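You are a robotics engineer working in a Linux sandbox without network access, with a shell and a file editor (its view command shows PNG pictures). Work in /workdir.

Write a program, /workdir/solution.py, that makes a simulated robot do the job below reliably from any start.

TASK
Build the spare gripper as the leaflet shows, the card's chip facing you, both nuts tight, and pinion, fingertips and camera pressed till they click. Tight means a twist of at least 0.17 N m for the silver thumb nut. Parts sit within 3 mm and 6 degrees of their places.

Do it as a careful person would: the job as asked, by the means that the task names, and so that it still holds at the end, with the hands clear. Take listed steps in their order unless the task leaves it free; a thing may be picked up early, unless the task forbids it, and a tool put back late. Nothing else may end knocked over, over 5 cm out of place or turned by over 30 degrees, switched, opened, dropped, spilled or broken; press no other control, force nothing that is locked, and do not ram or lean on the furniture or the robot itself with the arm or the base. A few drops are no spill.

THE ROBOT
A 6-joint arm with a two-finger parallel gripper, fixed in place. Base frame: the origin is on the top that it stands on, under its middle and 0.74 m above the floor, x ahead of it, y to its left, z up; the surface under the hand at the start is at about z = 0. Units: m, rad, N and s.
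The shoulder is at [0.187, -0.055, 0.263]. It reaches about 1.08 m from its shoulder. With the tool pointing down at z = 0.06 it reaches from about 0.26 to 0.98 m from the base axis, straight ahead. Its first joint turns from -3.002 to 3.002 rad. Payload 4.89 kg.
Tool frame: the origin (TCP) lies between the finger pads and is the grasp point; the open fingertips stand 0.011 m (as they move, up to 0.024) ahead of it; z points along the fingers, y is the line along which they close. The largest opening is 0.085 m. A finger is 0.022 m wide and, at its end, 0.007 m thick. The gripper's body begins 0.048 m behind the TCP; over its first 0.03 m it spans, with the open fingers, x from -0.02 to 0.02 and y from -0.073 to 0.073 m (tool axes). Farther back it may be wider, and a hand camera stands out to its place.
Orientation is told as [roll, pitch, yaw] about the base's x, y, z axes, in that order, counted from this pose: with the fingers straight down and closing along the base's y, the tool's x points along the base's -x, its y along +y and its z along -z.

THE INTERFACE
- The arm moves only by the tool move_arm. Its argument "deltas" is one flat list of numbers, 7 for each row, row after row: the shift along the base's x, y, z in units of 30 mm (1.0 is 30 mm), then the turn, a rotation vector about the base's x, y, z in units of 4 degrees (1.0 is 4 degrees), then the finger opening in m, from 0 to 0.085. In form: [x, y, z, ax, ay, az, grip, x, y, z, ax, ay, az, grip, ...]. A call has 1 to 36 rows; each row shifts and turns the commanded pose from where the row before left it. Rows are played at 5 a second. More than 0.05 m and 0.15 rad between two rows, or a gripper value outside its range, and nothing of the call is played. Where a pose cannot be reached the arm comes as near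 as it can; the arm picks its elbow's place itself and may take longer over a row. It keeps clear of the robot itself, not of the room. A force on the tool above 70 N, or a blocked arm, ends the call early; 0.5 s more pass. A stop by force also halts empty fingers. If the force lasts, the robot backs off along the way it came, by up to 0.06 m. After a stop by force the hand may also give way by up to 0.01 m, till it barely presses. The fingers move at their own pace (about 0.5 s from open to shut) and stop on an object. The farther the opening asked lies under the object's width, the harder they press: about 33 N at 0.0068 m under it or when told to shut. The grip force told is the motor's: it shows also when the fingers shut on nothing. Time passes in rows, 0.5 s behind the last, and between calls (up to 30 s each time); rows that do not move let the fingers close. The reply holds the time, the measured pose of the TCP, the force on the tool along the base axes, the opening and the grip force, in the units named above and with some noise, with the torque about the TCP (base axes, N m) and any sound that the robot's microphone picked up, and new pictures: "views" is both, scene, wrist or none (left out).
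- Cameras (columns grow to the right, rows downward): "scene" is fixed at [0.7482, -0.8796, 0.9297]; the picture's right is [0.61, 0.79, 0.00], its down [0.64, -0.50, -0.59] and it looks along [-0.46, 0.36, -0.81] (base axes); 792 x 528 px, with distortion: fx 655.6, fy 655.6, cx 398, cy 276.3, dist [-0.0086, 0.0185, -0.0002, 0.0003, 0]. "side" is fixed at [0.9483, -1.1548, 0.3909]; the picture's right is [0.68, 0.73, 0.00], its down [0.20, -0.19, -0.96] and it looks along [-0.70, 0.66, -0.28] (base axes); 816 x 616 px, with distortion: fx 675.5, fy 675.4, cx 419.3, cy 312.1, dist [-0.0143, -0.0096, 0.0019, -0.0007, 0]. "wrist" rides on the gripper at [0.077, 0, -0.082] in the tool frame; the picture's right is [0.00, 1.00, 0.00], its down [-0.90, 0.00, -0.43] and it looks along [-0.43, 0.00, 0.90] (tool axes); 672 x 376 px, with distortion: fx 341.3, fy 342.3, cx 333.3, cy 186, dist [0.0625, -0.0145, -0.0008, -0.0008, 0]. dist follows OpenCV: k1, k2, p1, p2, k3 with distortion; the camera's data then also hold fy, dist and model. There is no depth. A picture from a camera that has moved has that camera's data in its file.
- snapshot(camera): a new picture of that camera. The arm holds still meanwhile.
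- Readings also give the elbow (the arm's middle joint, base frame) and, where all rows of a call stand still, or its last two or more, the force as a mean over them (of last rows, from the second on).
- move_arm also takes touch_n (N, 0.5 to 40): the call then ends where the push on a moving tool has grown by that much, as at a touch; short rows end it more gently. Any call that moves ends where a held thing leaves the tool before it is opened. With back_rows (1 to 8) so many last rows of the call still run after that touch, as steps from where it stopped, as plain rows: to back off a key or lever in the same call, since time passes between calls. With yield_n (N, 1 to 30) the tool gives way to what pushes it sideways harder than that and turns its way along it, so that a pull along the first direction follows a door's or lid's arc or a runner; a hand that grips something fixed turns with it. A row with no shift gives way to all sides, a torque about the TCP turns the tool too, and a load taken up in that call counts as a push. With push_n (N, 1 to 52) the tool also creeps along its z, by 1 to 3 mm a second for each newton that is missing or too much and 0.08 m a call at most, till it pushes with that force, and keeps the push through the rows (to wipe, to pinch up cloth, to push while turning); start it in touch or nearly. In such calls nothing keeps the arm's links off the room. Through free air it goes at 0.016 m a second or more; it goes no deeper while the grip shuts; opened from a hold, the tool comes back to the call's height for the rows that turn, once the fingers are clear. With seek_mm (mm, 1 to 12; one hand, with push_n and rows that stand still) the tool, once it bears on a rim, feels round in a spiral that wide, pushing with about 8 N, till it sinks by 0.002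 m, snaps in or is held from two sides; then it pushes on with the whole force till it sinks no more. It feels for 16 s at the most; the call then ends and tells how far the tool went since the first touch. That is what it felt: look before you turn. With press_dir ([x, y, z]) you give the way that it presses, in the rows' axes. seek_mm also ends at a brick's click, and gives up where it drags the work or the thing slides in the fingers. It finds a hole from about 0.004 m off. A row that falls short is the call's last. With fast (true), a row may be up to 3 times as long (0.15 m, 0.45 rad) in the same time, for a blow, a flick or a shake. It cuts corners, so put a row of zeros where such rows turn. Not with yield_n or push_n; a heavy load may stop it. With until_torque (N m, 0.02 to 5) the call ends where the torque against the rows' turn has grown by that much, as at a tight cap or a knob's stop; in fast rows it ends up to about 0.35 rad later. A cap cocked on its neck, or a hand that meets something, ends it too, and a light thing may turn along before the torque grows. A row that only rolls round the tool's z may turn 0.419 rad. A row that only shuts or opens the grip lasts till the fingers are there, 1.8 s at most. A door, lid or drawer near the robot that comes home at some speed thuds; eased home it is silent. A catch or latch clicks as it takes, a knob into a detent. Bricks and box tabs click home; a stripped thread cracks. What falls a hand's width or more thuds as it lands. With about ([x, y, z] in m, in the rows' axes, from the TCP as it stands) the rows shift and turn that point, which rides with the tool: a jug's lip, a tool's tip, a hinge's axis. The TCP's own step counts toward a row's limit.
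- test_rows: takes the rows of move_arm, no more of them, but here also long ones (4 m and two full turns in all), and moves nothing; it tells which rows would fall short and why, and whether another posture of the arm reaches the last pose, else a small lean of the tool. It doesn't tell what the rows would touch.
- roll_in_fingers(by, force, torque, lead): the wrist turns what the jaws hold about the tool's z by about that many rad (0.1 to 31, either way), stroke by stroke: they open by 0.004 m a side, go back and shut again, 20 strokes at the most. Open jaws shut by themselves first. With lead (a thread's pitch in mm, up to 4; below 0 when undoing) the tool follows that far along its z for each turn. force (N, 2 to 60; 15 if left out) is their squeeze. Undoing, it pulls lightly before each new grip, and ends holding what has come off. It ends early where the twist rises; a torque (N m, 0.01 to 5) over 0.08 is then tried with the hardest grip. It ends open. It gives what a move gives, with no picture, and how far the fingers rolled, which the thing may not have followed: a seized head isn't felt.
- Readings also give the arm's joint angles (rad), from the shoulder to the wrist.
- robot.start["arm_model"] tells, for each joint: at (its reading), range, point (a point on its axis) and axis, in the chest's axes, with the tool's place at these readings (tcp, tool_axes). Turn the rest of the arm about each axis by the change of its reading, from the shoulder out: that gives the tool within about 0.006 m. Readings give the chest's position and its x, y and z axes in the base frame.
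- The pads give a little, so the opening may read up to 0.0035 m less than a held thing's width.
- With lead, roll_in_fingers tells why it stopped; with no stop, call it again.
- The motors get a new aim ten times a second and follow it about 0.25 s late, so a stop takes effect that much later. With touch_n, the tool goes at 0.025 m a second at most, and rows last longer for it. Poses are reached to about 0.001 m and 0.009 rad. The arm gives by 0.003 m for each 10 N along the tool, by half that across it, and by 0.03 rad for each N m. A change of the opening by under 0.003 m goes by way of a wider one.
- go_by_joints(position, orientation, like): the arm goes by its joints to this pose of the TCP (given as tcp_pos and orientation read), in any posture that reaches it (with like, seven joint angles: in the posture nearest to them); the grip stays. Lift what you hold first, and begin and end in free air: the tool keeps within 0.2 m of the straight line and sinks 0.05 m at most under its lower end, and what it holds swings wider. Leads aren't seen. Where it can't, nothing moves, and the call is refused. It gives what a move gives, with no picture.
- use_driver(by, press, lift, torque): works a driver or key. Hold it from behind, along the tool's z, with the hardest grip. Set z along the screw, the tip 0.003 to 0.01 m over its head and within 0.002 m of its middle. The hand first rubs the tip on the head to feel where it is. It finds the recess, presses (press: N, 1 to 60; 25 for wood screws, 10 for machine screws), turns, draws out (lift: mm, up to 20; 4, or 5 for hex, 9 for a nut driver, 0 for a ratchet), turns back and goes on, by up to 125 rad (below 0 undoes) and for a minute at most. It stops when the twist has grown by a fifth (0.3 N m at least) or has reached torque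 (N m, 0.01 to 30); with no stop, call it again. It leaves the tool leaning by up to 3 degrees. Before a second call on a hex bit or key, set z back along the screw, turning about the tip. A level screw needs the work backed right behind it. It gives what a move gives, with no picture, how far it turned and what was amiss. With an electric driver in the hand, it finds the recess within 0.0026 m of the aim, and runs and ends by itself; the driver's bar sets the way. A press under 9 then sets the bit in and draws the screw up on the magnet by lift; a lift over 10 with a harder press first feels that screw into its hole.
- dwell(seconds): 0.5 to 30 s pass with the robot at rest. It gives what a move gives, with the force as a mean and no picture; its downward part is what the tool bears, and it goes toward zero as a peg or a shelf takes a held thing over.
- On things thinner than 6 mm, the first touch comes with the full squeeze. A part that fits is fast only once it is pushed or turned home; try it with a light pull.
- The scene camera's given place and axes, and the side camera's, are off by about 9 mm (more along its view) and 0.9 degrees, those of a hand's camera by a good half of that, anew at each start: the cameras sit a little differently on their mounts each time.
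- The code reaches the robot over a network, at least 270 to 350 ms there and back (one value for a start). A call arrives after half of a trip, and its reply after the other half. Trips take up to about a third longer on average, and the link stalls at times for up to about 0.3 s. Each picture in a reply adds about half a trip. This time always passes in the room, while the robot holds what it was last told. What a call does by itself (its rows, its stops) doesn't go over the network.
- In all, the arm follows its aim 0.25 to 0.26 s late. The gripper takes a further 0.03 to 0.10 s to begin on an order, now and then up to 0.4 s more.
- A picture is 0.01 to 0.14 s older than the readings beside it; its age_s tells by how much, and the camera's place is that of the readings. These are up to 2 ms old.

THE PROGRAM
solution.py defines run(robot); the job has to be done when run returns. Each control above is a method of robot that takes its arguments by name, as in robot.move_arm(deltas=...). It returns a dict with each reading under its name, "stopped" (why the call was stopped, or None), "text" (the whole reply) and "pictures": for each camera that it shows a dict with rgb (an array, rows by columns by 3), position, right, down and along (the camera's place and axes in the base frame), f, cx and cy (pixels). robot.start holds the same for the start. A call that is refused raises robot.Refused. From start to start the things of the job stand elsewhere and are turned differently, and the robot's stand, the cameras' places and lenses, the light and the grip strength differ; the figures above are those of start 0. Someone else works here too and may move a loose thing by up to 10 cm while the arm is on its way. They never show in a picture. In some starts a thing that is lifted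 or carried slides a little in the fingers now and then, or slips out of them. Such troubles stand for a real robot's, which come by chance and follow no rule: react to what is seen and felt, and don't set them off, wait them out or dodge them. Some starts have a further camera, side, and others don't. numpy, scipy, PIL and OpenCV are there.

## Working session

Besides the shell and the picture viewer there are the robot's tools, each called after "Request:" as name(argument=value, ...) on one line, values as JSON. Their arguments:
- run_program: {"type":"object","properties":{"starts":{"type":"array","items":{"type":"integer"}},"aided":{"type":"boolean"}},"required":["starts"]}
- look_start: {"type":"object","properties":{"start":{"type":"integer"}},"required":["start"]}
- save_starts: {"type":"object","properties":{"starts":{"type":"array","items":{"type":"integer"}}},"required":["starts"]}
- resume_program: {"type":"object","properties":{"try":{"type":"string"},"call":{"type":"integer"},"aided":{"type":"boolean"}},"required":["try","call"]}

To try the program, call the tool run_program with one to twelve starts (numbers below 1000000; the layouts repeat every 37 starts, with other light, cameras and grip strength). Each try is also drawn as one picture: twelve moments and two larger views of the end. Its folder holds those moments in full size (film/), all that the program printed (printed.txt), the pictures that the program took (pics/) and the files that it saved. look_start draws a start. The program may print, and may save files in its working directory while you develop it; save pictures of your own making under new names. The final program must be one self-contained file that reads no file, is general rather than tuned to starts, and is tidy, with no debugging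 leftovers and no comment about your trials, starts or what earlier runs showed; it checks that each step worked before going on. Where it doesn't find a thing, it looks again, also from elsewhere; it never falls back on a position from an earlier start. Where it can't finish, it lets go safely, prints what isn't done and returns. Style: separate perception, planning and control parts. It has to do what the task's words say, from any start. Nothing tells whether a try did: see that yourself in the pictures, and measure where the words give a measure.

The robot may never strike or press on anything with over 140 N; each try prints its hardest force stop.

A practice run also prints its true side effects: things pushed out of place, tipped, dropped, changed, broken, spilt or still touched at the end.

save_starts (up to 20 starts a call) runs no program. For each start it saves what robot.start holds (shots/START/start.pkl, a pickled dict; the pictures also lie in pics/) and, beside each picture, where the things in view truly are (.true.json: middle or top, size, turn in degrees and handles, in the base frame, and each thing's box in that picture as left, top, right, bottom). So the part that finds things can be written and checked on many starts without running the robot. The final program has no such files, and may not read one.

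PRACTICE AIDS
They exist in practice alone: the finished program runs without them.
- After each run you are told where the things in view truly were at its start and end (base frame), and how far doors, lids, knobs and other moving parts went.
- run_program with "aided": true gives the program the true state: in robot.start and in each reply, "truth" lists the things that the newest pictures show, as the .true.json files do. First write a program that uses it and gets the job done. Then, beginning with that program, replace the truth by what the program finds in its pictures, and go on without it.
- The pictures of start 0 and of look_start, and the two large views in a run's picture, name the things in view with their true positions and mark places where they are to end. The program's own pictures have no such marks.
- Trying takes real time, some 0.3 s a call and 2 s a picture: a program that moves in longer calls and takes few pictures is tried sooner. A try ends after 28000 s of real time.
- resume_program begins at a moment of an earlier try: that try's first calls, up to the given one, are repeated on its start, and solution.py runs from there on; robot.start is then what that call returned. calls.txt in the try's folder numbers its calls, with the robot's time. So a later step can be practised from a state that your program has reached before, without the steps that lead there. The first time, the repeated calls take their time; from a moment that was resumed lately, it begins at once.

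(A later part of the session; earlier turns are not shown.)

```bash
cd /workdir && cat src/40_perception.py
```

```text
# ======================================================================================
# Perception: things are found by their colours and edges, then fitted to the edges
# ======================================================================================

# The logarithms of red over green and of blue over green, counted from the bench's colour.
HUES = {"red": (1.16, -0.11), "orange": (0.75, -1.0), "brass": (0.3, -1.1), "wood": (0.3, -0.6),
        "green": (-0.27, -0.5), "teal": (-0.96, -0.03), "blue": (-0.38, 0.65)}
DIRECTIONS = 8
FIXED = 1e-7

# How far a fit may shift a thing along its pivot's axes, and turn it about them.
ON_A_SURFACE = (0.02, 0.02, FIXED, FIXED, FIXED, 0.3)
ANYHOW = (0.01, 0.01, 0.01, 0.3, 0.3, 0.3)
ON_ITS_SEAT = (0.3 * MM, 0.3 * MM, 2 * MM, 0.01, 0.01, 0.02)
ON_ITS_RUNNER = (0.3 * MM, 5 * MM, 0.1 * MM, 0.003, 0.003, 0.005)
HELD_FAST = (0.3 * MM, 0.3 * MM, 0.3 * MM, 0.003, 0.003, 0.005)
BETWEEN_THE_PADS = (0.5 * MM, 0.3 * MM, 2 * MM, 0.003, 0.05, 0.005)
CAMERA_PLAY = (0.006, 0.006, 0.006, 0.01, 0.01, 0.01)


class View:
    """A picture, its camera, and what rides in front of that camera."""

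    def __init__(self, picture, riders=(), correction=np.eye(4)):
        self.told = np.eye(4)
        axes = np.array([picture["right"], picture["down"], picture["along"]], float).T
        self.told[:3, :3] = Rotation.from_matrix(axes).as_matrix()
        self.told[:3, 3] = picture["position"]
        self.camera = self.told @ correction
        self.focal = np.array([picture["f"], picture.get("fy", picture["f"])], float)
        self.centre = np.array([picture["cx"], picture["cy"]], float)
        self.distortion = np.array(picture.get("dist", np.zeros(5)), float)
        self.image = cv2.GaussianBlur(np.asarray(picture["rgb"], np.float32), (0, 0), 0.6)
        self.size = np.array(self.image.shape[1::-1])
        self.riders = list(riders)
        self.masks = {}

    @property
    def eye(self):
        return self.camera[:3, 3]

    def pixels_of(self, points, camera=None):
        local = apply(inverse(self.camera if camera is None else camera), points)
        depth = np.maximum(local[..., 2], 1e-3)
        x, y = local[..., 0] / depth, local[..., 1] / depth
        k1, k2, p1, p2, k3 = self.distortion
        square = np.minimum(x * x + y * y, 2.0)
        radial = 1 + square * (k1 + square * (k2 + square * k3))
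        bent = [x * radial + 2 * p1 * x * y + p2 * (square + 2 * x * x),
                y * radial + 2 * p2 * x * y + p1 * (square + 2 * y * y)]
        return np.stack(bent, -1) * self.focal + self.centre

    def points_at(self, pixels, height):
        """Where the pixels' rays meet a level plane."""
        matrix = np.array([[self.focal[0], 0, self.centre[0]], [0, self.focal[1], self.centre[1]], [0, 0, 1]])
        flat = cv2.undistortPoints(np.array(pixels, float).reshape(-1, 1, 2), matrix, self.distortion)[:, 0]
        rays = np.c_[flat, np.ones(len(flat))] @ self.camera[:3, :3].T
        return self.eye + rays * ((height - self.eye[2]) / np.minimum(rays[:, 2], -0.05))[:, None]

    def holds(self, pixels, border=4):
        return ((pixels > border) & (pixels < self.size - 1 - border)).all(-1)

    def read(self, chart, pixels):
        spots = np.clip(np.rint(pixels).astype(int), 0, self.size - 1)
        return chart[spots[..., 1], spots[..., 0]]

    def scale_at(self, point):
        """Pixels for each metre."""
        return self.focal[0] / max((point - self.eye) @ self.camera[:3, 2], 0.05)

    def silhouette(self, things, colour=None):
        mask = np.zeros(self.image.shape[:2], np.uint8)
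        for thing in things:
            for solid in thing.kind.shape.solids:
                corners = apply(thing.frame, solid.corners)
                corners = corners[(corners - self.eye) @ self.camera[:3, 2] > 0.02]
                if len(corners) > 2 and colour in (None, solid.colour):
                    outline = cv2.convexHull(np.rint(self.pixels_of(corners)).astype(np.int32))
                    cv2.fillConvexPoly(mask, outline, 1)
        return mask > 0

    @cached_property
    def gradients(self):
        return np.stack([cv2.Sobel(self.image, -1, *order, scale=1 / 8) for order in ((1, 0), (0, 1))], -1)

    @cached_property
    def steepness(self):
        return np.sqrt((self.gradients ** 2).sum((2, 3)) / 3)

    @cached_property
    def grain(self):
        return max(0.7, float(np.percentile(self.steepness, 30)))

    @cached_property
    def edge_charts(self):
        """For each direction, how much of an edge across that direction lies at or beside each pixel."""
        rise = self.steepness - 0.8 * cv2.GaussianBlur(self.steepness, (0, 0), 2.0) - self.grain
        strength = np.maximum(rise, 0) / (abs(rise) + self.grain)
        charts = []
        for angle in np.arange(DIRECTIONS) * np.pi / DIRECTIONS:
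            across = self.gradients @ np.float32([np.cos(angle), np.sin(angle)])
            share = (across ** 2).mean(2) / (self.steepness ** 2 + 1e-6)
            charts.append(cv2.dilate(strength * share ** 4, np.ones((3, 3), np.uint8)))
        return np.stack(charts)

    @cached_property
    def smooth(self):
        return cv2.blur(self.steepness, (7, 7)) < 2.5 * self.grain

    @cached_property
    def tints(self):
        """For each pixel: red over green, blue over green and brightness, counted from the bench's."""
        plain = self.image[self.smooth]
        bench = np.median(plain[plain[:, 1] > 0.6 * np.percentile(plain[:, 1], 80)], axis=0)
        ratio = np.log((self.image + 3) / (bench + 3))
        return np.stack([ratio[..., 0] - ratio[..., 1], ratio[..., 2] - ratio[..., 1], ratio.mean(2)], -1)

    def coloured(self, colour):
        if colour not in self.masks:
            self.masks[colour] = self._coloured(colour)
        return self.masks[colour]

    def _coloured(self, colour):
        hue, brightness = self.tints[..., :2], self.tints[..., 2]
        if colour in HUES:
            a, b = np.array(HUES[colour]) / np.dot(HUES[colour], HUES[colour])
            along = hue @ (a, b)
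            return (along > 0.45) & (abs(hue @ (-b, a)) < 0.35 * along)
        grey = norm(hue) < 0.3
        return grey & {"dark": brightness < -0.4, "silver": brightness > -1.3, "white": brightness > 0.0}[colour]

    @cached_property
    def bench(self):
        """The pixels within the outline of the bench's top."""
        plain = self.smooth & (norm(self.tints[..., :2]) < 0.07) & (abs(self.tints[..., 2]) < 0.45)
        plain = cv2.morphologyEx(plain.astype(np.uint8), cv2.MORPH_OPEN, np.ones((9, 9), np.uint8))
        mask = np.zeros_like(plain)
        if plain.any():
            cv2.fillConvexPoly(mask, cv2.convexHull(cv2.findNonZero(plain)), 1)
        return mask > 0


def grown(mask, pixels):
    size = 2 * int(pixels) + 1
    return cv2.dilate(mask.astype(np.uint8), np.ones((size, size), np.uint8)) > 0


def visible_edges(view, thing, others=()):
    """The thing's edges that the view should show: points in its frame, their pixels, and normals there."""
    shape = thing.kind.shape
    eye = apply(inverse(thing.frame), view.eye)
    points, tangents = shape.edges(eye)
    placed = apply(thing.frame, points)
    pixels = view.pixels_of(placed)
    along = view.pixels_of(apply(thing.frame, points + tangents * MM)) - pixels
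    seen = view.holds(pixels) & (norm(along) > 0.25 * MM * view.scale_at(thing.middle))
    seen[seen] = ~shape.hides(points[seen], eye)
    sight = unit(thing.middle - view.eye)
    for other in list(others) + view.riders if seen.any() else ():
        toward = other.middle - view.eye
        if norm(toward - toward @ sight * sight) < other.kind.shape.radius + shape.radius:
            local = inverse(other.frame)
            margin = 1.0 * MM if other in view.riders else -0.15 * MM
            seen[seen] = ~other.kind.shape.hides(apply(local, placed[seen]), apply(local, view.eye), margin)
    return points[seen], pixels[seen], unit(along[seen] @ ((0, 1), (-1, 0)))


def nearest_edges(view, pixels, normals, reach):
    """How far along each normal the picture has its nearest clear edge, and how much that edge counts."""
    steps = np.arange(-reach - 1, reach + 1.01, 0.5)
    profiles = 0
    for aside in (-1, 0, 1):
        line = (pixels + aside * normals @ ((0, 1), (-1, 0)))[:, None] + steps[:, None] * normals[:, None]
        profiles = profiles + cv2.remap(view.image, line.astype(np.float32), None, cv2.INTER_CUBIC,
                                        borderMode=cv2.BORDER_REPLICATE) / 3
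    slopes = norm(profiles[:, 2:] - profiles[:, :-2]) / np.sqrt(3)
    before, here, after, steps = slopes[:, :-2], slopes[:, 1:-1], slopes[:, 2:], steps[2:-2]
    peaks = (here >= before) & (here > after) & (here > max(2.0, 1.5 * view.grain))
    merits = peaks * np.sqrt(here) * np.exp(-0.5 * (steps / (0.6 * reach)) ** 2)
    best = np.arange(len(pixels)), merits.argmax(1)
    bend = np.minimum(before[best] - 2 * here[best] + after[best], -1e-6)
    offsets = steps[best[1]] + 0.5 * np.clip(0.5 * (before[best] - after[best]) / bend, -0.5, 0.5)
    return offsets, peaks[best] * here[best] / (here[best] + 5)


def common_shift(view, pixels, normals, reach):
    """Like nearest_edges, for edges that may all be far off by the same shift."""
    steps = np.arange(-reach, reach + 1)
    shifts = np.stack(np.meshgrid(steps, steps), -1).reshape(-1, 2)
    few = slice(None, None, 1 + len(pixels) // 250)
    spots = np.clip(np.rint(pixels[few]).astype(int) + shifts[:, None], 0, view.size - 1)
    marks = view.edge_charts[direction_of(normals[few]), spots[..., 1], spots[..., 0]].mean(1)
    best = shifts[np.argmax(marks * (1 - 0.15 * norm(shifts) / reach))]
    return normals @ best, np.ones(len(pixels))


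def edge_equations(view, thing, others, pivot, reach):
    """How far the thing's edges lie from the picture's, and how that goes with its pose and the camera's."""
    points, pixels, normals = visible_edges(view, thing, others)
    if len(points) < 8:
        return np.zeros((0, 12)), np.zeros(0), np.zeros(0)
    offsets, weights = (nearest_edges if reach < 10 else common_shift)(view, pixels, normals, reach)
    placed = apply(thing.frame, points)
    changes = [pose(change[:3], change[3:]) for change in np.eye(6) * 1e-5]
    moved = [view.pixels_of(apply(pivot @ change @ inverse(pivot), placed)) for change in changes]
    moved += [view.pixels_of(placed, view.camera @ change) for change in changes]
    return ((np.array(moved) - pixels) * normals).sum(2).T / 1e-5, offsets, weights


def fit(thing, views, others=(), freedom=ON_A_SURFACE, pivot=None, reaches=(4, 3, 2, 1.5), camera_freedom=None):
    """The thing moved onto the views' edges, as far as it is free to shift and turn along the pivot's axes.

    With camera_freedom, the place of the views' camera on its mount is corrected as well.
    """
    stiffness = (0.4 / np.r_[freedom, camera_freedom or (FIXED,) * 6]) ** 2
    pivot = pose(thing.middle) if pivot is None else pivot
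    others = thing.apart_from(others)
    total = np.zeros(12)
    for reach in reaches if views else ():
        equations = [edge_equations(view, thing, others, pivot, reach) for view in views]
        slopes, offsets, weights = map(np.concatenate, zip(*equations))
        step = np.zeros(12)
        for spread in reach * np.array([1, 0.5, 0.3, 0.2, 0.2, 0.2]):
            trust = weights ** 2 / (1 + ((offsets - slopes @ step) / spread) ** 2)
            step = np.linalg.solve(slopes.T @ (slopes * trust[:, None]) + np.diag(stiffness),
                                   slopes.T @ (trust * offsets) - stiffness * total)
        total += step
        moved = pivot @ pose(step[:3], step[3:6])
        thing, pivot = thing.at(moved @ inverse(pivot) @ thing.frame), moved
        for view in views if camera_freedom else ():
            view.camera = view.camera @ pose(step[6:9], step[9:])
    return thing


def edge_marks(view, thing, others):
    """From 0 to 1 for each edge point that the view should show: how well it bears out that edge and the colour."""
    others = thing.apart_from(others)
    points, pixels, normals = visible_edges(view, thing, others)
    if len(points) < min(30, 0.15 * len(thing.kind.shape.edge_points)):
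        return np.zeros(0)
    offsets, weights = nearest_edges(view, pixels, normals, 3.0)
    near = np.exp(-0.5 * (offsets / max(0.8, 0.45 * MM * view.scale_at(thing.middle))) ** 2)
    spots = np.rint(pixels).astype(int)
    aligned = view.edge_charts[direction_of(normals), spots[:, 1], spots[:, 0]] > 0.1
    face = view.silhouette([thing], thing.kind.colour)
    share = view.coloured(thing.kind.colour)[face].mean() if face.any() else 1.0
    if share < 0.5:
        cover = [other for other in others + view.riders
                 if norm(other.middle - view.eye) < norm(thing.middle - view.eye)]
        face &= ~view.silhouette(cover)
        share = view.coloured(thing.kind.colour)[face].mean() if face.any() else 1.0
    return near * aligned * (weights > 0) * min(1.0, share / 0.5)


def support(thing, views, others=(), unseen=0.0):
    """The mean mark of the thing's edges, or the given value if the views can't show it."""
    marks = np.concatenate([edge_marks(view, thing, others) for view in views] + [[]])
    return float(marks.mean()) if len(marks) else unseen


def likeliest(guesses, views, others=()):
    """Of several poses of one thing, the one that accounts for the most edges and claims the fewest in vain."""
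    return max(guesses, key=lambda guess: sum((edge_marks(view, guess, others) - 0.4).sum() for view in views))


def direction_of(vectors):
    """The number of the edge chart for edges across these directions in a picture."""
    return np.rint(np.arctan2(vectors[..., 1], vectors[..., 0]) * DIRECTIONS / np.pi).astype(int) % DIRECTIONS


@lru_cache(maxsize=None)
def sketch(shape, toward):
    """A few of the edges that are seen from a rough direction: their points, and points a step along them."""
    eye = shape.middle + 0.3 * unit(np.array(toward, float))
    points, tangents = shape.edges(eye)
    order = np.random.default_rng(0).permutation(len(points))[:300]
    order = order[norm(np.cross(tangents[order], unit(eye - points[order]))) > 0.3]
    order = order[~shape.hides(points[order], eye)][:80]
    return np.stack([points[order], points[order] + tangents[order] * MM])


@dataclass
class Zone:
    """A round patch of the bench."""
    middle: np.ndarray
    radius: float

    def holds(self, points):
        return norm(points[..., :2] - self.middle[:2]) < self.radius


def suggestions(view, kind, rest, zone, free, count):
    """Poses with the given rest, in the zone and at free pixels, where the view has the kind's colour and edges."""
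    shape = kind.shape
    main = max((solid for solid in shape.solids if solid.colour == kind.colour),
               key=lambda solid: np.ptp(solid.corners[:, :2], axis=0).prod())
    anchor = apply(rest, main.corners.mean(0))
    centred = shifted(rest, -anchor)
    scale = view.scale_at(view.points_at(view.centre, anchor[2])[0])
    seeds = free & grown(view.coloured(kind.colour), (8 if kind is CARD else 3) * MM * scale)
    if kind.colour in ("silver", "white"):
        seeds &= grown(view.steepness > 5 * view.grain, 7 * MM * scale)
    seeds = np.argwhere(seeds[::2, ::2])[:, ::-1] * 2
    seeds = seeds[zone.holds(view.points_at(seeds, anchor[2]))] if len(seeds) else seeds
    period = kind.period if abs(rest[2, 2]) > 0.99 else 2 * np.pi
    turn = min(12 * DEG, 3.0 / (scale * norm(apply(centred, shape.corners)[:, :2]).max()))
    yaws = np.linspace(0, period, int(period / turn) + 1, endpoint=False)
    turned = [upright(0, 0, 0, yaw) @ centred for yaw in yaws]
    border = 200
    charts = np.pad(view.edge_charts * grown(view.bench, 15), ((0, 0), (border, border), (border, border)))
    strides = np.array([1, charts.shape[2]])
    tiles = (seeds // 56) @ (1, 1000)
    found = []
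    for tile in np.unique(tiles):
        spots = seeds[tiles == tile]
        middle = spots.mean(0)
        place = view.points_at(middle, anchor[2])[0]
        for yaw, frame in zip(yaws, turned):
            toward = np.rint(5 * unit(view.eye - place) @ frame[:3, :3]).astype(int)
            pixels, further = view.pixels_of(apply(frame, sketch(shape, tuple(toward))) + place)
            offsets = np.clip(np.rint(pixels - middle).astype(int), -border, border) @ strides
            offsets += direction_of((further - pixels) @ ((0, 1), (-1, 0))) * charts[0].size
            marks = charts.take(((spots + border) @ strides)[:, None] + offsets).mean(1)
            found += [(marks[i], spots[i], yaw) for i in np.argsort(-marks)[:3 if period else 60]]
    chosen = []
    for mark, spot, yaw in sorted(found, key=lambda entry: -entry[0]):
        if mark < 0.1 or len(chosen) == count:
            break
        if all(norm(spot - other) > 8 * MM * scale or abs(wrap(yaw - other_yaw, period or 1)) > 0.5
               for other, other_yaw in chosen):
            chosen.append((spot, yaw))
    return [Thing(kind, upright(*view.points_at(spot, anchor[2])[0], yaw) @ centred) for spot, yaw in chosen]


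def overlap(first, second):
    """Whether two things would take up the same room."""
    if norm(first.middle - second.middle) > first.kind.shape.radius + second.kind.shape.radius:
        return False
    for one, other in ((first, second), (second, first)):
        shape = one.kind.shape
        probes = np.vstack([shape.edge_points] + [solid.corners.mean(0) for solid in shape.solids])
        if other.distance(apply(one.frame, probes)).min() < -2 * MM:
            return True
    return False


def detect(kind, views, known, zone, count=1, rests=(np.eye(4),), least=0.5):
    """Up to so many things of a kind that lie on the bench, clear of the known ones; the surest first."""
    rated = []
    for view in views:
        free = view.bench & ~view.silhouette(list(known) + view.riders)
        for guess in (guess for rest in rests for guess in suggestions(view, kind, rest, zone, free, 2 * count + 2)):
            if any(norm(guess.middle - thing.middle) < 3 * MM and norm(turn_between(guess.frame, thing.frame)) < 0.2
                   for _, thing in rated):
                continue
            thing = fit(guess, [view], known, reaches=(4, 2))
            if support(thing, [view], known) > 0.7 * least:
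                thing = fit(thing, views, known, reaches=(3, 2, 1.5))
                rated.append((support(thing, views, known), thing))
    left = [thing for mark, thing in sorted(rated, key=lambda entry: -entry[0])
            if mark > least and not any(overlap(thing, other) for other in known)]
    found = []
    while left and len(found) < count:
        found.append(likeliest([thing for thing in left if overlap(thing, left[0])], views, known))
        left = [thing for thing in left[1:] if not overlap(thing, found[-1])]
    return found


def find_leaflet(views, housing):
    """A list of the leaflet, found by the line along which a large pale sheet meets the bench; or of none."""
    rim = []
    for view in views:
        pale = (view.coloured("white") & (view.tints[..., 2] > 0.15)).astype(np.uint8)
        outlines = cv2.findContours(pale, cv2.RETR_EXTERNAL, cv2.CHAIN_APPROX_NONE)[0]
        for outline in outlines:
            pixels = outline[:, 0][view.holds(outline[:, 0])]
            if cv2.contourArea(cv2.convexHull(outline)) > 8000 and len(pixels):
                rim.append(view.points_at(pixels[::2], 0.0)[:, :2])
    if not rim:
        return []
    rim = np.vstack(rim) - housing.frame[:2, 3]
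    best = (0, None)
    for yaw in yaw_of(housing.frame) + np.arange(-60, 60, 0.5) * DEG:
        ahead, along = (rim @ upright(0, 0, 0, yaw)[:2, :2]).T
        counts, bounds = np.histogram(ahead, np.arange(-0.6, -0.05, 2 * MM))
        counts = counts[1:] + counts[:-1]
        front = np.flatnonzero(counts > 0.6 * counts.max())[-1:]
        if len(front) and counts[front[0]] > best[0]:
            edge = bounds[front[0] + 1]
            ends = np.percentile(along[abs(ahead - edge) < 2 * MM], (1, 99))
            best = (counts[front[0]], upright(*housing.frame[:3, 3], yaw) @ pose((edge, ends.mean(), 0)))
    return [fit(Thing(LEAFLET, best[1]), views, reaches=(6, 4, 3))] if best[0] > 60 else []


def filled_holder(holder, views, known):
    """The holder, the right way round, with the card and the bracket that stand in it."""
    ways = []
    for yaw in (0, np.pi):
        turned = fit(holder.at(holder.frame @ upright(0, 0, 0, yaw)), views, known)
        ways.append([turned] + [in_slot(turned, kind) for kind in SLOTS])
    return max(ways, key=lambda way: sum(support(thing, views, known + way) for thing in way))


def chip_is_opposite(card, views, others=()):
    """Whether the card's chip is on the other side than its pose has it. None if no view shows a face of it."""
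    votes = 0.0
    for view in views:
        eye = apply(inverse(card.frame), view.eye)
        greenness = []
        for heights in ((20, 23, 26), (35, 38, 41)):
            points = apply(card.frame, np.array(list(itertools.product((-4, -2, 0, 2, 4), (0,), heights))) * MM)
            pixels = view.pixels_of(points)
            seen = view.holds(pixels)
            for other in card.apart_from(others) + view.riders:
                local = inverse(other.frame)
                seen &= ~other.kind.shape.hides(apply(local, points), apply(local, view.eye), MM)
            if seen.sum() > 4:
                greenness.append(np.median(view.read(view.tints, pixels[seen])[:, :2] @ HUES["green"]))
        frontal = unit(eye - CARD.shape.middle)[1]
        if len(greenness) == 2 and abs(frontal) > 0.3:
            votes += frontal if greenness[0] < 0.5 * greenness[1] else -frontal
    return votes > 0 if votes else None


def find_on_seat(goal, depth, views, others):
    """A part on its pin or in its socket, however far down it has gone."""
    guesses = [goal.at(raised(goal.frame, lift)) for lift in np.arange(0, depth + 4 * MM, 4 * MM)]
    return likeliest([fit(guess, views, others, ON_ITS_SEAT) for guess in guesses], views, others)


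def find_slid(part, view, pivot):
    """A held part, if it has clearly slid down or swung about the pivot between the pads. Else None."""
    stayed = fit(part, [view], freedom=HELD_FAST, pivot=pivot, reaches=(3, 2, 1.5))
    guesses = []
    for drop, swing in itertools.product((-3, 0, 2.5, 5, 7.5), (0, -6, 6, -12, 12)):
        moved = raised(pivot, -drop * MM) @ pose(turn=(0, swing * DEG, 0))
        guess = part.at(moved @ inverse(pivot) @ part.frame)
        guesses.append(fit(guess, [view], freedom=BETWEEN_THE_PADS, pivot=moved, reaches=(5, 3, 1.5)))
    slid = likeliest(guesses, [view])
    is_far = norm(slid.corners - part.corners).max() > 3.5 * MM
    return slid if is_far and support(slid, [view]) > max(0.5, support(stayed, [view]) + 0.15) else None
```

```bash
cd /workdir && cat src/50_planning.py
```

```text
# ======================================================================================
# Planning: the leaflet's steps, and what is known of the bench
# ======================================================================================

@dataclass(eq=False)
class Step:
    name: str
    kind: Kind
    place: tuple  # x, y, z (mm) and yaw (degrees) in the housing's frame
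    depth: float  # how far (mm) the part goes down its pin or into its socket
    fixing: str = "sits"
    reach: float = 1.0  # how near (mm) to the part's foot the fingertips may go there
    side: str = None  # the rack that the part slides with


STEPS = [
    Step("motor", MOTOR, (0, 0, 34, 0), 10, reach=11),
    Step("pinion", PINION, (0, 0, 63.5, 0), 7.5, "clicks"),
    Step("left spacer", SPACER, (0, -30, 62, 0), 31),
    Step("right spacer", SPACER, (0, 30, 62, 0), 31),
    Step("back roller", ROLLER, (-32, -35, 62, 0), 10),
    Step("front roller", ROLLER, (32, 35, 62, 0), 10),
    Step("left end stop", STOP, (0, -87, 62, 0), 10),
    Step("right end stop", STOP, (0, 87, 62, 0), 10),
    Step("left rack", RACK, (5.5, -9.7, 62, 90), 12, side="left"),
    Step("right rack", RACK, (-5.5, 9.7, 62, -90), 12, side="right"),
    Step("cover", COVER, (0, 0, 74, 90), 19),
    Step("left nut", NUT, (0, -30, 82, 0), 11, "screws", reach=4),
    Step("right nut", NUT, (0, 30, 82, 0), 11, "screws", reach=4),
    Step("bracket", BRACKET, (56.2, 0, 34, 90), 18),
    Step("card", CARD, (-54, 0, 34, 90), 15, reach=29),
    Step("left finger", FINGER, (0, -61.6, 77, 90), 16, side="left"),
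    Step("right finger", FINGER, (0, 61.6, 77, -90), 16, side="right"),
    Step("left fingertip", TIP, (0, -54.65, 136, 90), 14, "clicks", side="left"),
    Step("right fingertip", TIP, (0, 54.65, 136, 90), 14, "clicks", side="right"),
    Step("camera", CAMERA, (56.2, 0, 97, 90), 10, "clicks"),
]
THREAD_LENGTH = 6 * MM  # a nut that is set on its stud stands this far above its seat
THREAD_PITCH_MM = 1.0
NUT_TORQUE = 0.25


@dataclass
class World:
    housing: Thing = None
    done: list = field(default_factory=list)  # the names of the finished steps
    slides: dict = field(default_factory=lambda: {"left": 0.0, "right": 0.0})  # each rack's way from its place
    loose: list = field(default_factory=list)
    scenery: list = field(default_factory=list)

    def goal(self, step):
        """The step's part in its place, with its rack as it stands now."""
        x, y, z = np.array(step.place[:3]) * MM
        local = upright(x, y + self.slides.get(step.side, 0.0), z, step.place[3] * DEG)
        return Thing(step.kind, self.housing.frame @ local)

    def mounted(self, side=None):
        return [self.goal(step) for step in STEPS if step.name in self.done and side in (None, step.side)]

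    @property
    def things(self):
        return ([self.housing] if self.housing else []) + self.mounted() + self.loose + self.scenery

    @property
    def ceiling(self):
        """The height above which nothing stands on the bench, the leaflet aside."""
        return max([HOUSING.shape.high[2]] + [thing.corners[:, 2].max() for thing in self.mounted() + self.loose])

    def free_spot(self):
        """The roomiest place on the bench in front of the housing."""
        grid = itertools.product(np.arange(0.0, 0.17, 0.02), np.arange(-0.24, 0.25, 0.02), (0.01,))
        spots = apply(self.housing.frame, list(grid))
        room = np.min([thing.distance(spots) for thing in self.things], axis=0)
        return spots[np.argmax(np.minimum(room, 0.09) - 0.1 * abs(norm(spots[:, :2]) - 0.62)), :2]


# ======================================================================================
# Planning: poses that keep hand and arm clear
# ======================================================================================

class ArmModel:
    """The arm's joints, from the model that the robot gives."""

    def __init__(self, start):
        model = start["arm_model"]
        real = [i for i, axis in enumerate(model["axis"]) if any(axis)]
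        self.rest = np.array(model["at"])[real]
        self.limits = np.array(model["range"])[real] + (0.1, -0.1)
        self.limits[2, 0] += 0.11  # the elbow stays bent
        self.points = np.array(model["point"])[real] + start["chest position"]
        self.axes = unit(np.array(model["axis"])[real])
        self.tool = pose(np.add(model["tcp"], start["chest position"]))
        self.tool[:3, :3] = Rotation.from_matrix(np.array(model["tool_axes"]).T).as_matrix()

    def joints_at(self, angles):
        """Points on the joints' axes, those axes, and the tool's pose."""
        moved, points, axes = np.eye(4), [], []
        for point, axis, change in zip(self.points, self.axes, angles - self.rest):
            points.append(apply(moved, point))
            axes.append(moved[:3, :3] @ axis)
            turn = pose(turn=axis * change)
            moved = moved @ shifted(turn, point - apply(turn, point))
        return np.array(points), np.array(axes), moved @ self.tool

    def angles_for(self, tool):
        """The joint angles for a tool pose, in the posture of the start and whatever their limits; or None."""
        bearings = [np.arctan2(*(frame[:2, 3] - self.points[0, :2])[::-1]) for frame in (self.tool, tool)]
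        angles = self.rest.copy()
        angles[0] += wrap(bearings[1] - bearings[0])
        angles[-1] += wrap(bearings[1] - bearings[0] - yaw_of(tool) + yaw_of(self.tool))
        for _ in range(20):
            points, axes, reached = self.joints_at(angles)
            error = np.r_[tool[:3, 3] - reached[:3, 3], turn_between(reached, tool)]
            if norm(error) < 1e-3:
                return np.r_[angles[:-1], wrap(angles[-1])]
            step = np.linalg.lstsq(np.c_[np.cross(axes, reached[:3, 3] - points), axes].T, error, rcond=None)[0]
            angles += step / max(1.0, abs(step).max() / 0.4)
        return None

    def solve(self, tool, things=()):
        """The joint angles for a tool pose. None if it is out of reach, or the arm would be too near the things."""
        angles = self.angles_for(tool)
        if angles is None or ((angles < self.limits[:, 0]) | (angles > self.limits[:, 1])).any():
            return None
        joints = self.joints_at(angles)[0][2:]
        spine = np.vstack([np.linspace(start - 0.02 * unit(end - start), end, 20)
                           for start, end in zip(joints, joints[1:])])
        near = [thing for thing in things if norm(spine - thing.middle).min() < thing.kind.shape.radius + 0.05]
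        return angles if min([spine[:, 2].min()] + [thing.distance(spine).min() for thing in near]) > 0.05 else None

    def spin(self, start, end):
        """The turn about the vertical that takes the hand from one pose to another within the wrist's range."""
        direct = wrap(yaw_of(end) - yaw_of(start))
        before, after = self.angles_for(start), self.angles_for(end)
        if before is None or after is None or abs(direct) + norm(end[:2, 3] - start[:2, 3]) < 0.05:
            return direct
        change = after - before
        return direct + 2 * np.pi * round((change[0] - change[-1] - direct) / (2 * np.pi))


def hand_at(tool, opening):
    return [Thing(jaws_at(round(opening / MM)), tool), Thing(PALM, tool)]


def lowest(things):
    return min(thing.corners[:, 2].min() for thing in things)


def room_between(movers, things, enough):
    """The smallest gap between two groups of things, as far as it is under what is enough."""
    least = enough
    for pair in itertools.product(movers, things):
        if norm(pair[0].middle - pair[1].middle) > pair[0].kind.shape.radius + pair[1].kind.shape.radius + least:
            continue
        for one, other in (pair, pair[::-1]):
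            shape = other.kind.shape
            points = apply(inverse(other.frame) @ one.frame, one.kind.shape.surface_points)
            near = ((points > shape.low - least) & (points < shape.high + least)).all(1)
            if near.any():
                least = min(least, float(shape.distance(points[near]).min()))
    return least


def overhead(tool, hang, ceiling):
    """The pose above the tool's at which what hangs so far below the TCP clears the ceiling."""
    return raised(tool, max(0.0, ceiling + 0.02 + hang - tool[2, 3]))


def blend(start, end, spin, share):
    """A pose on the straight way between two, turning by spin about the vertical."""
    rest = turn_between(start, upright(0, 0, 0, -spin) @ end)
    frame = upright(0, 0, 0, share * spin) @ pose(turn=share * rest) @ start
    frame[:3, 3] = start[:3, 3] + share * (end[:3, 3] - start[:3, 3])
    return frame


def course(start, end, spin=0.0, longest=0.04, softly=True):
    """The poses of a straight move, with short steps at its ends."""
    turn = abs(spin) + norm(turn_between(start, upright(0, 0, 0, -spin) @ end))
    length = max(norm(end[:3, 3] - start[:3, 3]), 0.3 * turn, 1e-6)
    poses, done = [], 0.0
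    while done < length:
        done += min(longest, 0.35 * done + 1.5 * MM, 0.5 * (length - done) + (0.4 if softly else 4) * MM)
        poses.append(blend(start, end, spin, min(1.0, done / length)))
    return poses


def route(model, world, start, end, carried):
    """The poses by which the hand goes up, across and down. carried(tool) gives the hand and its load at a pose."""
    def across(stops):
        return [blend(first, second, spin, share) for first, second in zip(stops, stops[1:])
                for spin in [model.spin(first, second)] for share in np.linspace(0, 1, 8)]

    def lifted(stops):
        hang = max(tool[2, 3] - lowest(carried(tool)) for tool in across(stops))
        return [overhead(tool, hang, world.ceiling) for tool in stops]

    stops = lifted([start, end])
    if world.housing and not all(model.solve(tool, world.scenery) is not None
                                 and room_between(carried(tool), world.scenery, 0.01) > 4 * MM
                                 for tool in across(stops)[1:-1]):
        middle = apply(world.housing.frame, (0.1, 0, 0))
        stops = lifted([start] + [tool_pose(middle, yaw_of(tool)) for tool in (start, end)] + [end])
    return stops + [end]


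def viewpoints(model, mount, target, distance, angles, things):
    """Free tool poses, with the given yaws and leans, at which the wrist camera looks at a point."""
    for yaw, lean in angles:
        tool = tool_pose((0, 0, 0), yaw, lean)
        for further in (0.0, 0.04, 0.08):
            placed = shifted(tool, target - apply(tool @ mount, (0, 0, distance + further)))
            hand = hand_at(placed, WIDE_OPEN)
            if lowest(hand) > 0.03 and room_between(hand, things, 0.02) > 0.015:
                if model.solve(placed, things) is not None:
                    yield placed
                    break


# ======================================================================================
# Planning: grips, and ways to take a part from where it lies to where it should be
# ======================================================================================

WIDE_OPEN = 0.085
PAD_HALF_WIDTH = 11 * MM
PAD_ENGAGED = 19 * MM  # no more of the pads' length is used
MOST_LEAN = 61 * DEG
SET_DOWN_DROP = 6 * MM  # a part that is turned over may be let go this far above the bench
FIRM, BARE = 3 * MM, 0.7 * MM  # how far within the pads' rims a part should be, and must be


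@dataclass(eq=False)
class Grip:
    kind: Kind
    width: float
    tool: np.ndarray  # in the part's frame
    contact: np.ndarray  # the middle of what the pads touch, in the part's frame
    merit: float = 0.0

    def part_at(self, tool):
        return Thing(self.kind, tool @ inverse(self.tool))

    def pivot_at(self, tool):
        """The contact, with the tool's axes."""
        return tool @ pose(apply(inverse(self.tool), self.contact))

    def as_seen(self, tool, part):
        """The grip with the part seen so: the pads leave it free only to slide and swing in their plane."""
        planned, seen = inverse(self.tool), inverse(tool) @ part.frame
        frame = pose(turn=turn_between(planned, seen) * (0, 1, 0)) @ planned
        frame = shifted(frame, (apply(seen, self.contact) - apply(frame, self.contact)) * (1, 0, 1))
        return replace(self, tool=inverse(frame))

    def turned_round(self):
        half = upright(0, 0, 0, np.pi)
        return replace(self, tool=half @ self.tool, contact=apply(half, self.contact))


@dataclass(eq=False)
class Pinch:
    """Two opposite sides of a part that the pads can hold (in mm and degrees)."""
    kind: Kind
    width: float
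    breadth: float  # 0 for a round side
    heights: tuple
    yaw: float = 0  # the pads close along the part's y, turned by this
    middle: tuple = (0, 0)
    on_a_shoulder: bool = False  # the part is wider below these sides
    merit: float = 0.0

    @cached_property
    def patch(self):
        """Points midway between the two sides."""
        across = np.linspace(-0.5, 0.5, 1 + 2 * round(self.breadth / 2)) * self.breadth
        grid = itertools.product(across, (0,), np.linspace(*self.heights, 24))
        return apply(upright(*self.middle, 0, self.yaw * DEG), list(grid)) * MM

    def attitudes(self):
        """The tool's axes, in the part's frame, for pads that come from all round."""
        flips = (0, 180) if self.kind.period > np.pi else (0,)
        leans = range(-70, 71, 10) if self.on_a_shoulder else range(-180, 180, 10)
        return [tool_pose((0, 0, 0), (self.yaw + flip) * DEG, lean * DEG) for flip in flips for lean in leans]

    def grips(self, attitude, floors, least_hold):
        """Grips with these axes whose fingertips stay above the floors (planes in the part's frame)."""
        axes, middle, width = attitude[:3, :3], self.patch.mean(0), self.width * MM
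        across, _, along = ((self.patch - middle) @ axes).T
        floors = np.array(floors + [(0, 0, 1, -(self.heights[0] + 1) * MM)] * self.on_a_shoulder)
        rim = np.array(list(itertools.product((-PAD_HALF_WIDTH, PAD_HALF_WIDTH), (-1, 1), (0,))))
        rim[:, 1] *= width / 2 + 10 * MM
        for aside in np.array([0, -3, 3, -6, 6, -10, 10, -15, 15]) * MM:
            inside = PAD_HALF_WIDTH - abs(across - aside)
            if inside.max() < least_hold:
                continue
            heights = (middle + (rim + (aside, 0, 0)) @ axes.T) @ floors[:, :3].T + floors[:, 3]
            deepest = min(along[inside > 0].min() + PAD_ENGAGED, (heights / -(floors[:, :3] @ axes[:, 2])).min())
            for tip in deepest - np.array([0, 3.5, 8]) * MM:
                holds = np.minimum(inside, tip - along)
                if holds.max() >= least_hold:
                    tool = shifted(attitude, middle + axes @ (aside, 0, tip - fingertip_lead(width)))
                    merit = self.merit + (holds.max() - 0.3 * abs(aside) - 0.4 * (deepest - tip)) / (10 * MM)
                    yield Grip(self.kind, width, tool, self.patch[holds > 0].mean(0), merit)


PINCHES = [
    Pinch(MOTOR, 24.6, 0, (0, 27.5)),
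    Pinch(PINION, 23.5, 0, (0, 8.9)),
    Pinch(SPACER, 13.7, 0, (0, 11.4)),
    Pinch(ROLLER, 15.6, 0, (0, 8.3)),
    Pinch(STOP, 13.85, 0, (0, 13.2)),
    Pinch(RACK, 11.6, 11.3, (14.6, 30.6), 90, (-56.9, 5.5), on_a_shoulder=True),
    Pinch(RACK, 34.4, 19.85, (0, 14.6), 0, (-57, -0.2), merit=-0.4),
    Pinch(RACK, 9.65, 30, (0, 9.6), 0, (-8, -12.6), merit=-0.6),
    Pinch(COVER, 55.7, 60, (0, 7.7)),
    Pinch(NUT, 23.9, 0, (6.6, 16.8)),
    Pinch(BRACKET, 17, 27.5, (59.2, 63.4)),
    Pinch(BRACKET, 27.5, 17, (59.2, 63.4), 90, merit=-0.3),
    Pinch(CARD, 35.8, 1.6, (0, 45.7), 90),
    Pinch(FINGER, 19.5, 16, (35, 59.35), 0, (5, 0)),
    Pinch(FINGER, 7.6, 13.4, (59.35, 72.6), 90, (6.95, 0), on_a_shoulder=True, merit=-0.1),
    Pinch(TIP, 15.7, 21.9, (0, 23.15), 90),
    Pinch(TIP, 21.9, 15.7, (0, 23.15), merit=-0.1),
    Pinch(CAMERA, 23.1, 38.8, (0, 28.1)),
    Pinch(CAMERA, 38.8, 23.1, (9, 28.1), 90, merit=-0.3),
]


def symmetries(kind, round_step=15 * DEG):
    """The turns that leave a thing as it was."""
    turns = [upright(0, 0, 0, yaw) for yaw in np.arange(0, 2 * np.pi - 0.01, kind.period or round_step)]
    over = pose((0, 0, kind.shape.high[2]), (np.pi, 0, 0))
    return turns + [turn @ over for turn in turns if kind.reversible]


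@dataclass(eq=False)
class Site:
    """Where a part lies or is to be put: the poses that count as the same, and how low the fingertips may go."""
    part: Thing
    frames: np.ndarray
    floor: float
    step: Step = None  # the step whose place this is

    def frames_for(self, attitude):
        """The poses at which a tool with these axes in the part's frame comes from above and closes level."""
        tools = self.frames @ attitude
        rolls = np.where(-tools[:, 2, 2] > np.cos(MOST_LEAN), abs(tools[:, 2, 1]), 1.0)
        return list(self.frames[rolls < min(rolls.min() + 0.02, 0.45)])

    def floor_in(self, frame):
        return frame[2] - (0, 0, 0, self.floor)


def site_of(part):
    thickness = np.ptp(part.corners[:, 2])
    floor = max(0.0, lowest([part])) + min(MM, 0.1 * thickness)
    return Site(part, part.frame @ np.array(symmetries(part.kind)), floor)


def targets(world, step):
    """Where a part for the step may be put: its place, else a free spot, as nearly upright as can be."""
    kind, goal = step.kind, world.goal(step)
    yield Site(goal, goal.frame @ np.array(symmetries(kind)), goal.frame[2, 3] + step.reach * MM, step)
    for rest in sorted(kind.rests, key=slant_of)[0 if kind.stands else 1:]:
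        centred = shifted(rest, (0, 0, SET_DOWN_DROP) - apply(rest, kind.shape.middle) * (1, 1, 0))
        spot = world.free_spot()
        frames = np.array([upright(*spot, 0, yaw) @ centred @ turn
                           for yaw in np.arange(0, 360, 30) * DEG for turn in symmetries(kind, np.pi)])
        yield Site(Thing(kind, frames[0]), frames, 2 * MM)


@dataclass(eq=False)
class Stance:
    """The hand at a part, before it closes or after it has opened."""
    site: Site
    part: Thing
    grip: Grip
    opening: float
    merit: float

    @property
    def tool(self):
        return self.part.frame @ self.grip.tool


PICK_GAPS, PUT_GAPS = (6 * MM, 3.5 * MM), (2.5 * MM,)
BEST_STANCE = 0.5


def reachable(model, world, site, grip):
    """The site's poses at which the arm can come down with this grip, each with a merit for the wrist's slack."""
    things, ceiling = world.things, world.ceiling
    for frame in site.frames_for(grip.tool):
        tool = frame @ grip.tool
        angles = model.solve(tool, things)
        hang = tool[2, 3] - lowest([grip.part_at(tool)] + hand_at(tool, grip.width))
        if angles is not None and model.solve(overhead(tool, hang, ceiling), world.scenery) is not None:
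            yield frame, -0.02 * angles[-1] ** 2


def stances(world, site, frames, grip, gaps):
    """The ways to put the hand round the part at these poses without touching anything, the best first."""
    others = site.part.apart_from(world.things)
    enough = gaps[0] + 2 * MM
    found = []
    for (frame, slack), gap in itertools.product(frames, gaps):
        tool, opening = frame @ grip.tool, grip.width + 2 * gap
        jaws, palm = hand_at(tool, opening)
        if lowest([jaws]) < -0.2 * MM or lowest([palm]) < 5 * MM:
            continue
        room = room_between([jaws, palm], others, min(enough, gap + 2 * MM))
        if room > 0.3 * MM:
            room = room_between(hand_at(raised(tool, 0.03), opening), others, room)
        if room > 0.3 * MM:
            merit = BEST_STANCE * np.sqrt(room / enough) + slack
            found.append(Stance(site, site.part.at(frame), grip, opening, merit))
    return sorted(found, key=lambda stance: -stance.merit)


def best_first(entries):
    """Yields results by merit. An entry is (merit, result), or (highest merit, function giving more entries)."""
    queue, order = [], itertools.count()
    while True:
        for merit, item in entries:
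            heapq.heappush(queue, (-merit, next(order), item))
        if not queue:
            return
        item = heapq.heappop(queue)[2]
        entries = item() if callable(item) else ()
        if not callable(item):
            yield item


def transfers(model, world, parts, target, least_hold):
    """Stances for picking up one of the parts so that it can be put at the target, the best first."""
    def with_grip(source, picks, puts, grip, merit):
        if room_between(hand_at(grip.tool, grip.width + 3 * MM), [Thing(grip.kind, np.eye(4))], MM) < 0.3 * MM:
            return []
        return [(merit + put.merit + pick.merit, pick) for put in stances(world, target, puts, grip, PUT_GAPS)[:1]
                for pick in stances(world, source, picks, grip, PICK_GAPS)[:4]]

    def with_attitude(source, grips, cost):
        picks = list(reachable(model, world, source, grips[0]))
        puts = list(reachable(model, world, target, grips[0])) if picks else []
        if not puts:
            return []
        best = 2 * BEST_STANCE + sum(max(slack for _, slack in frames) for frames in (picks, puts))
        return [(grip.merit - cost + best, partial(with_grip, source, picks, puts, grip, grip.merit - cost))
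                for grip in grips[:10]]

    entries = []
    for source, pinch in itertools.product(map(site_of, parts), PINCHES):
        for attitude in pinch.attitudes() if pinch.kind is source.part.kind else ():
            ends = [(site, frame) for site in (source, target) for frame in site.frames_for(attitude)[:1]]
            floors = [site.floor_in(frame) for site, frame in ends]
            grips = list(pinch.grips(attitude, floors, least_hold)) if len(ends) == 2 else []
            if grips:
                grips.sort(key=lambda grip: -grip.merit)
                leans = np.array([lean_of(frame @ attitude) for _, frame in ends])
                cost = (leans + leans ** 2).sum()
                entries.append((grips[0].merit - cost + 2 * BEST_STANCE, partial(with_attitude, source, grips, cost)))
    return best_first(entries)


def picks_for(model, world, step):
    """Stances for picking up a part for the step: straight for its place if that can be, else for a free spot."""
    parts = [thing for thing in world.loose if thing.kind is step.kind]
    for least_hold in (FIRM, BARE) if step.kind.stands else (BARE,):
        for target in targets(world, step):
            yield from transfers(model, world, parts, target, least_hold)


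def puts_for(model, world, sites, grip):
    """Stances for putting a held part down at the first of the sites that allows it."""
    for site in sites:
        yield from stances(world, site, list(reachable(model, world, site, grip)), grip, PUT_GAPS)[:4]
```

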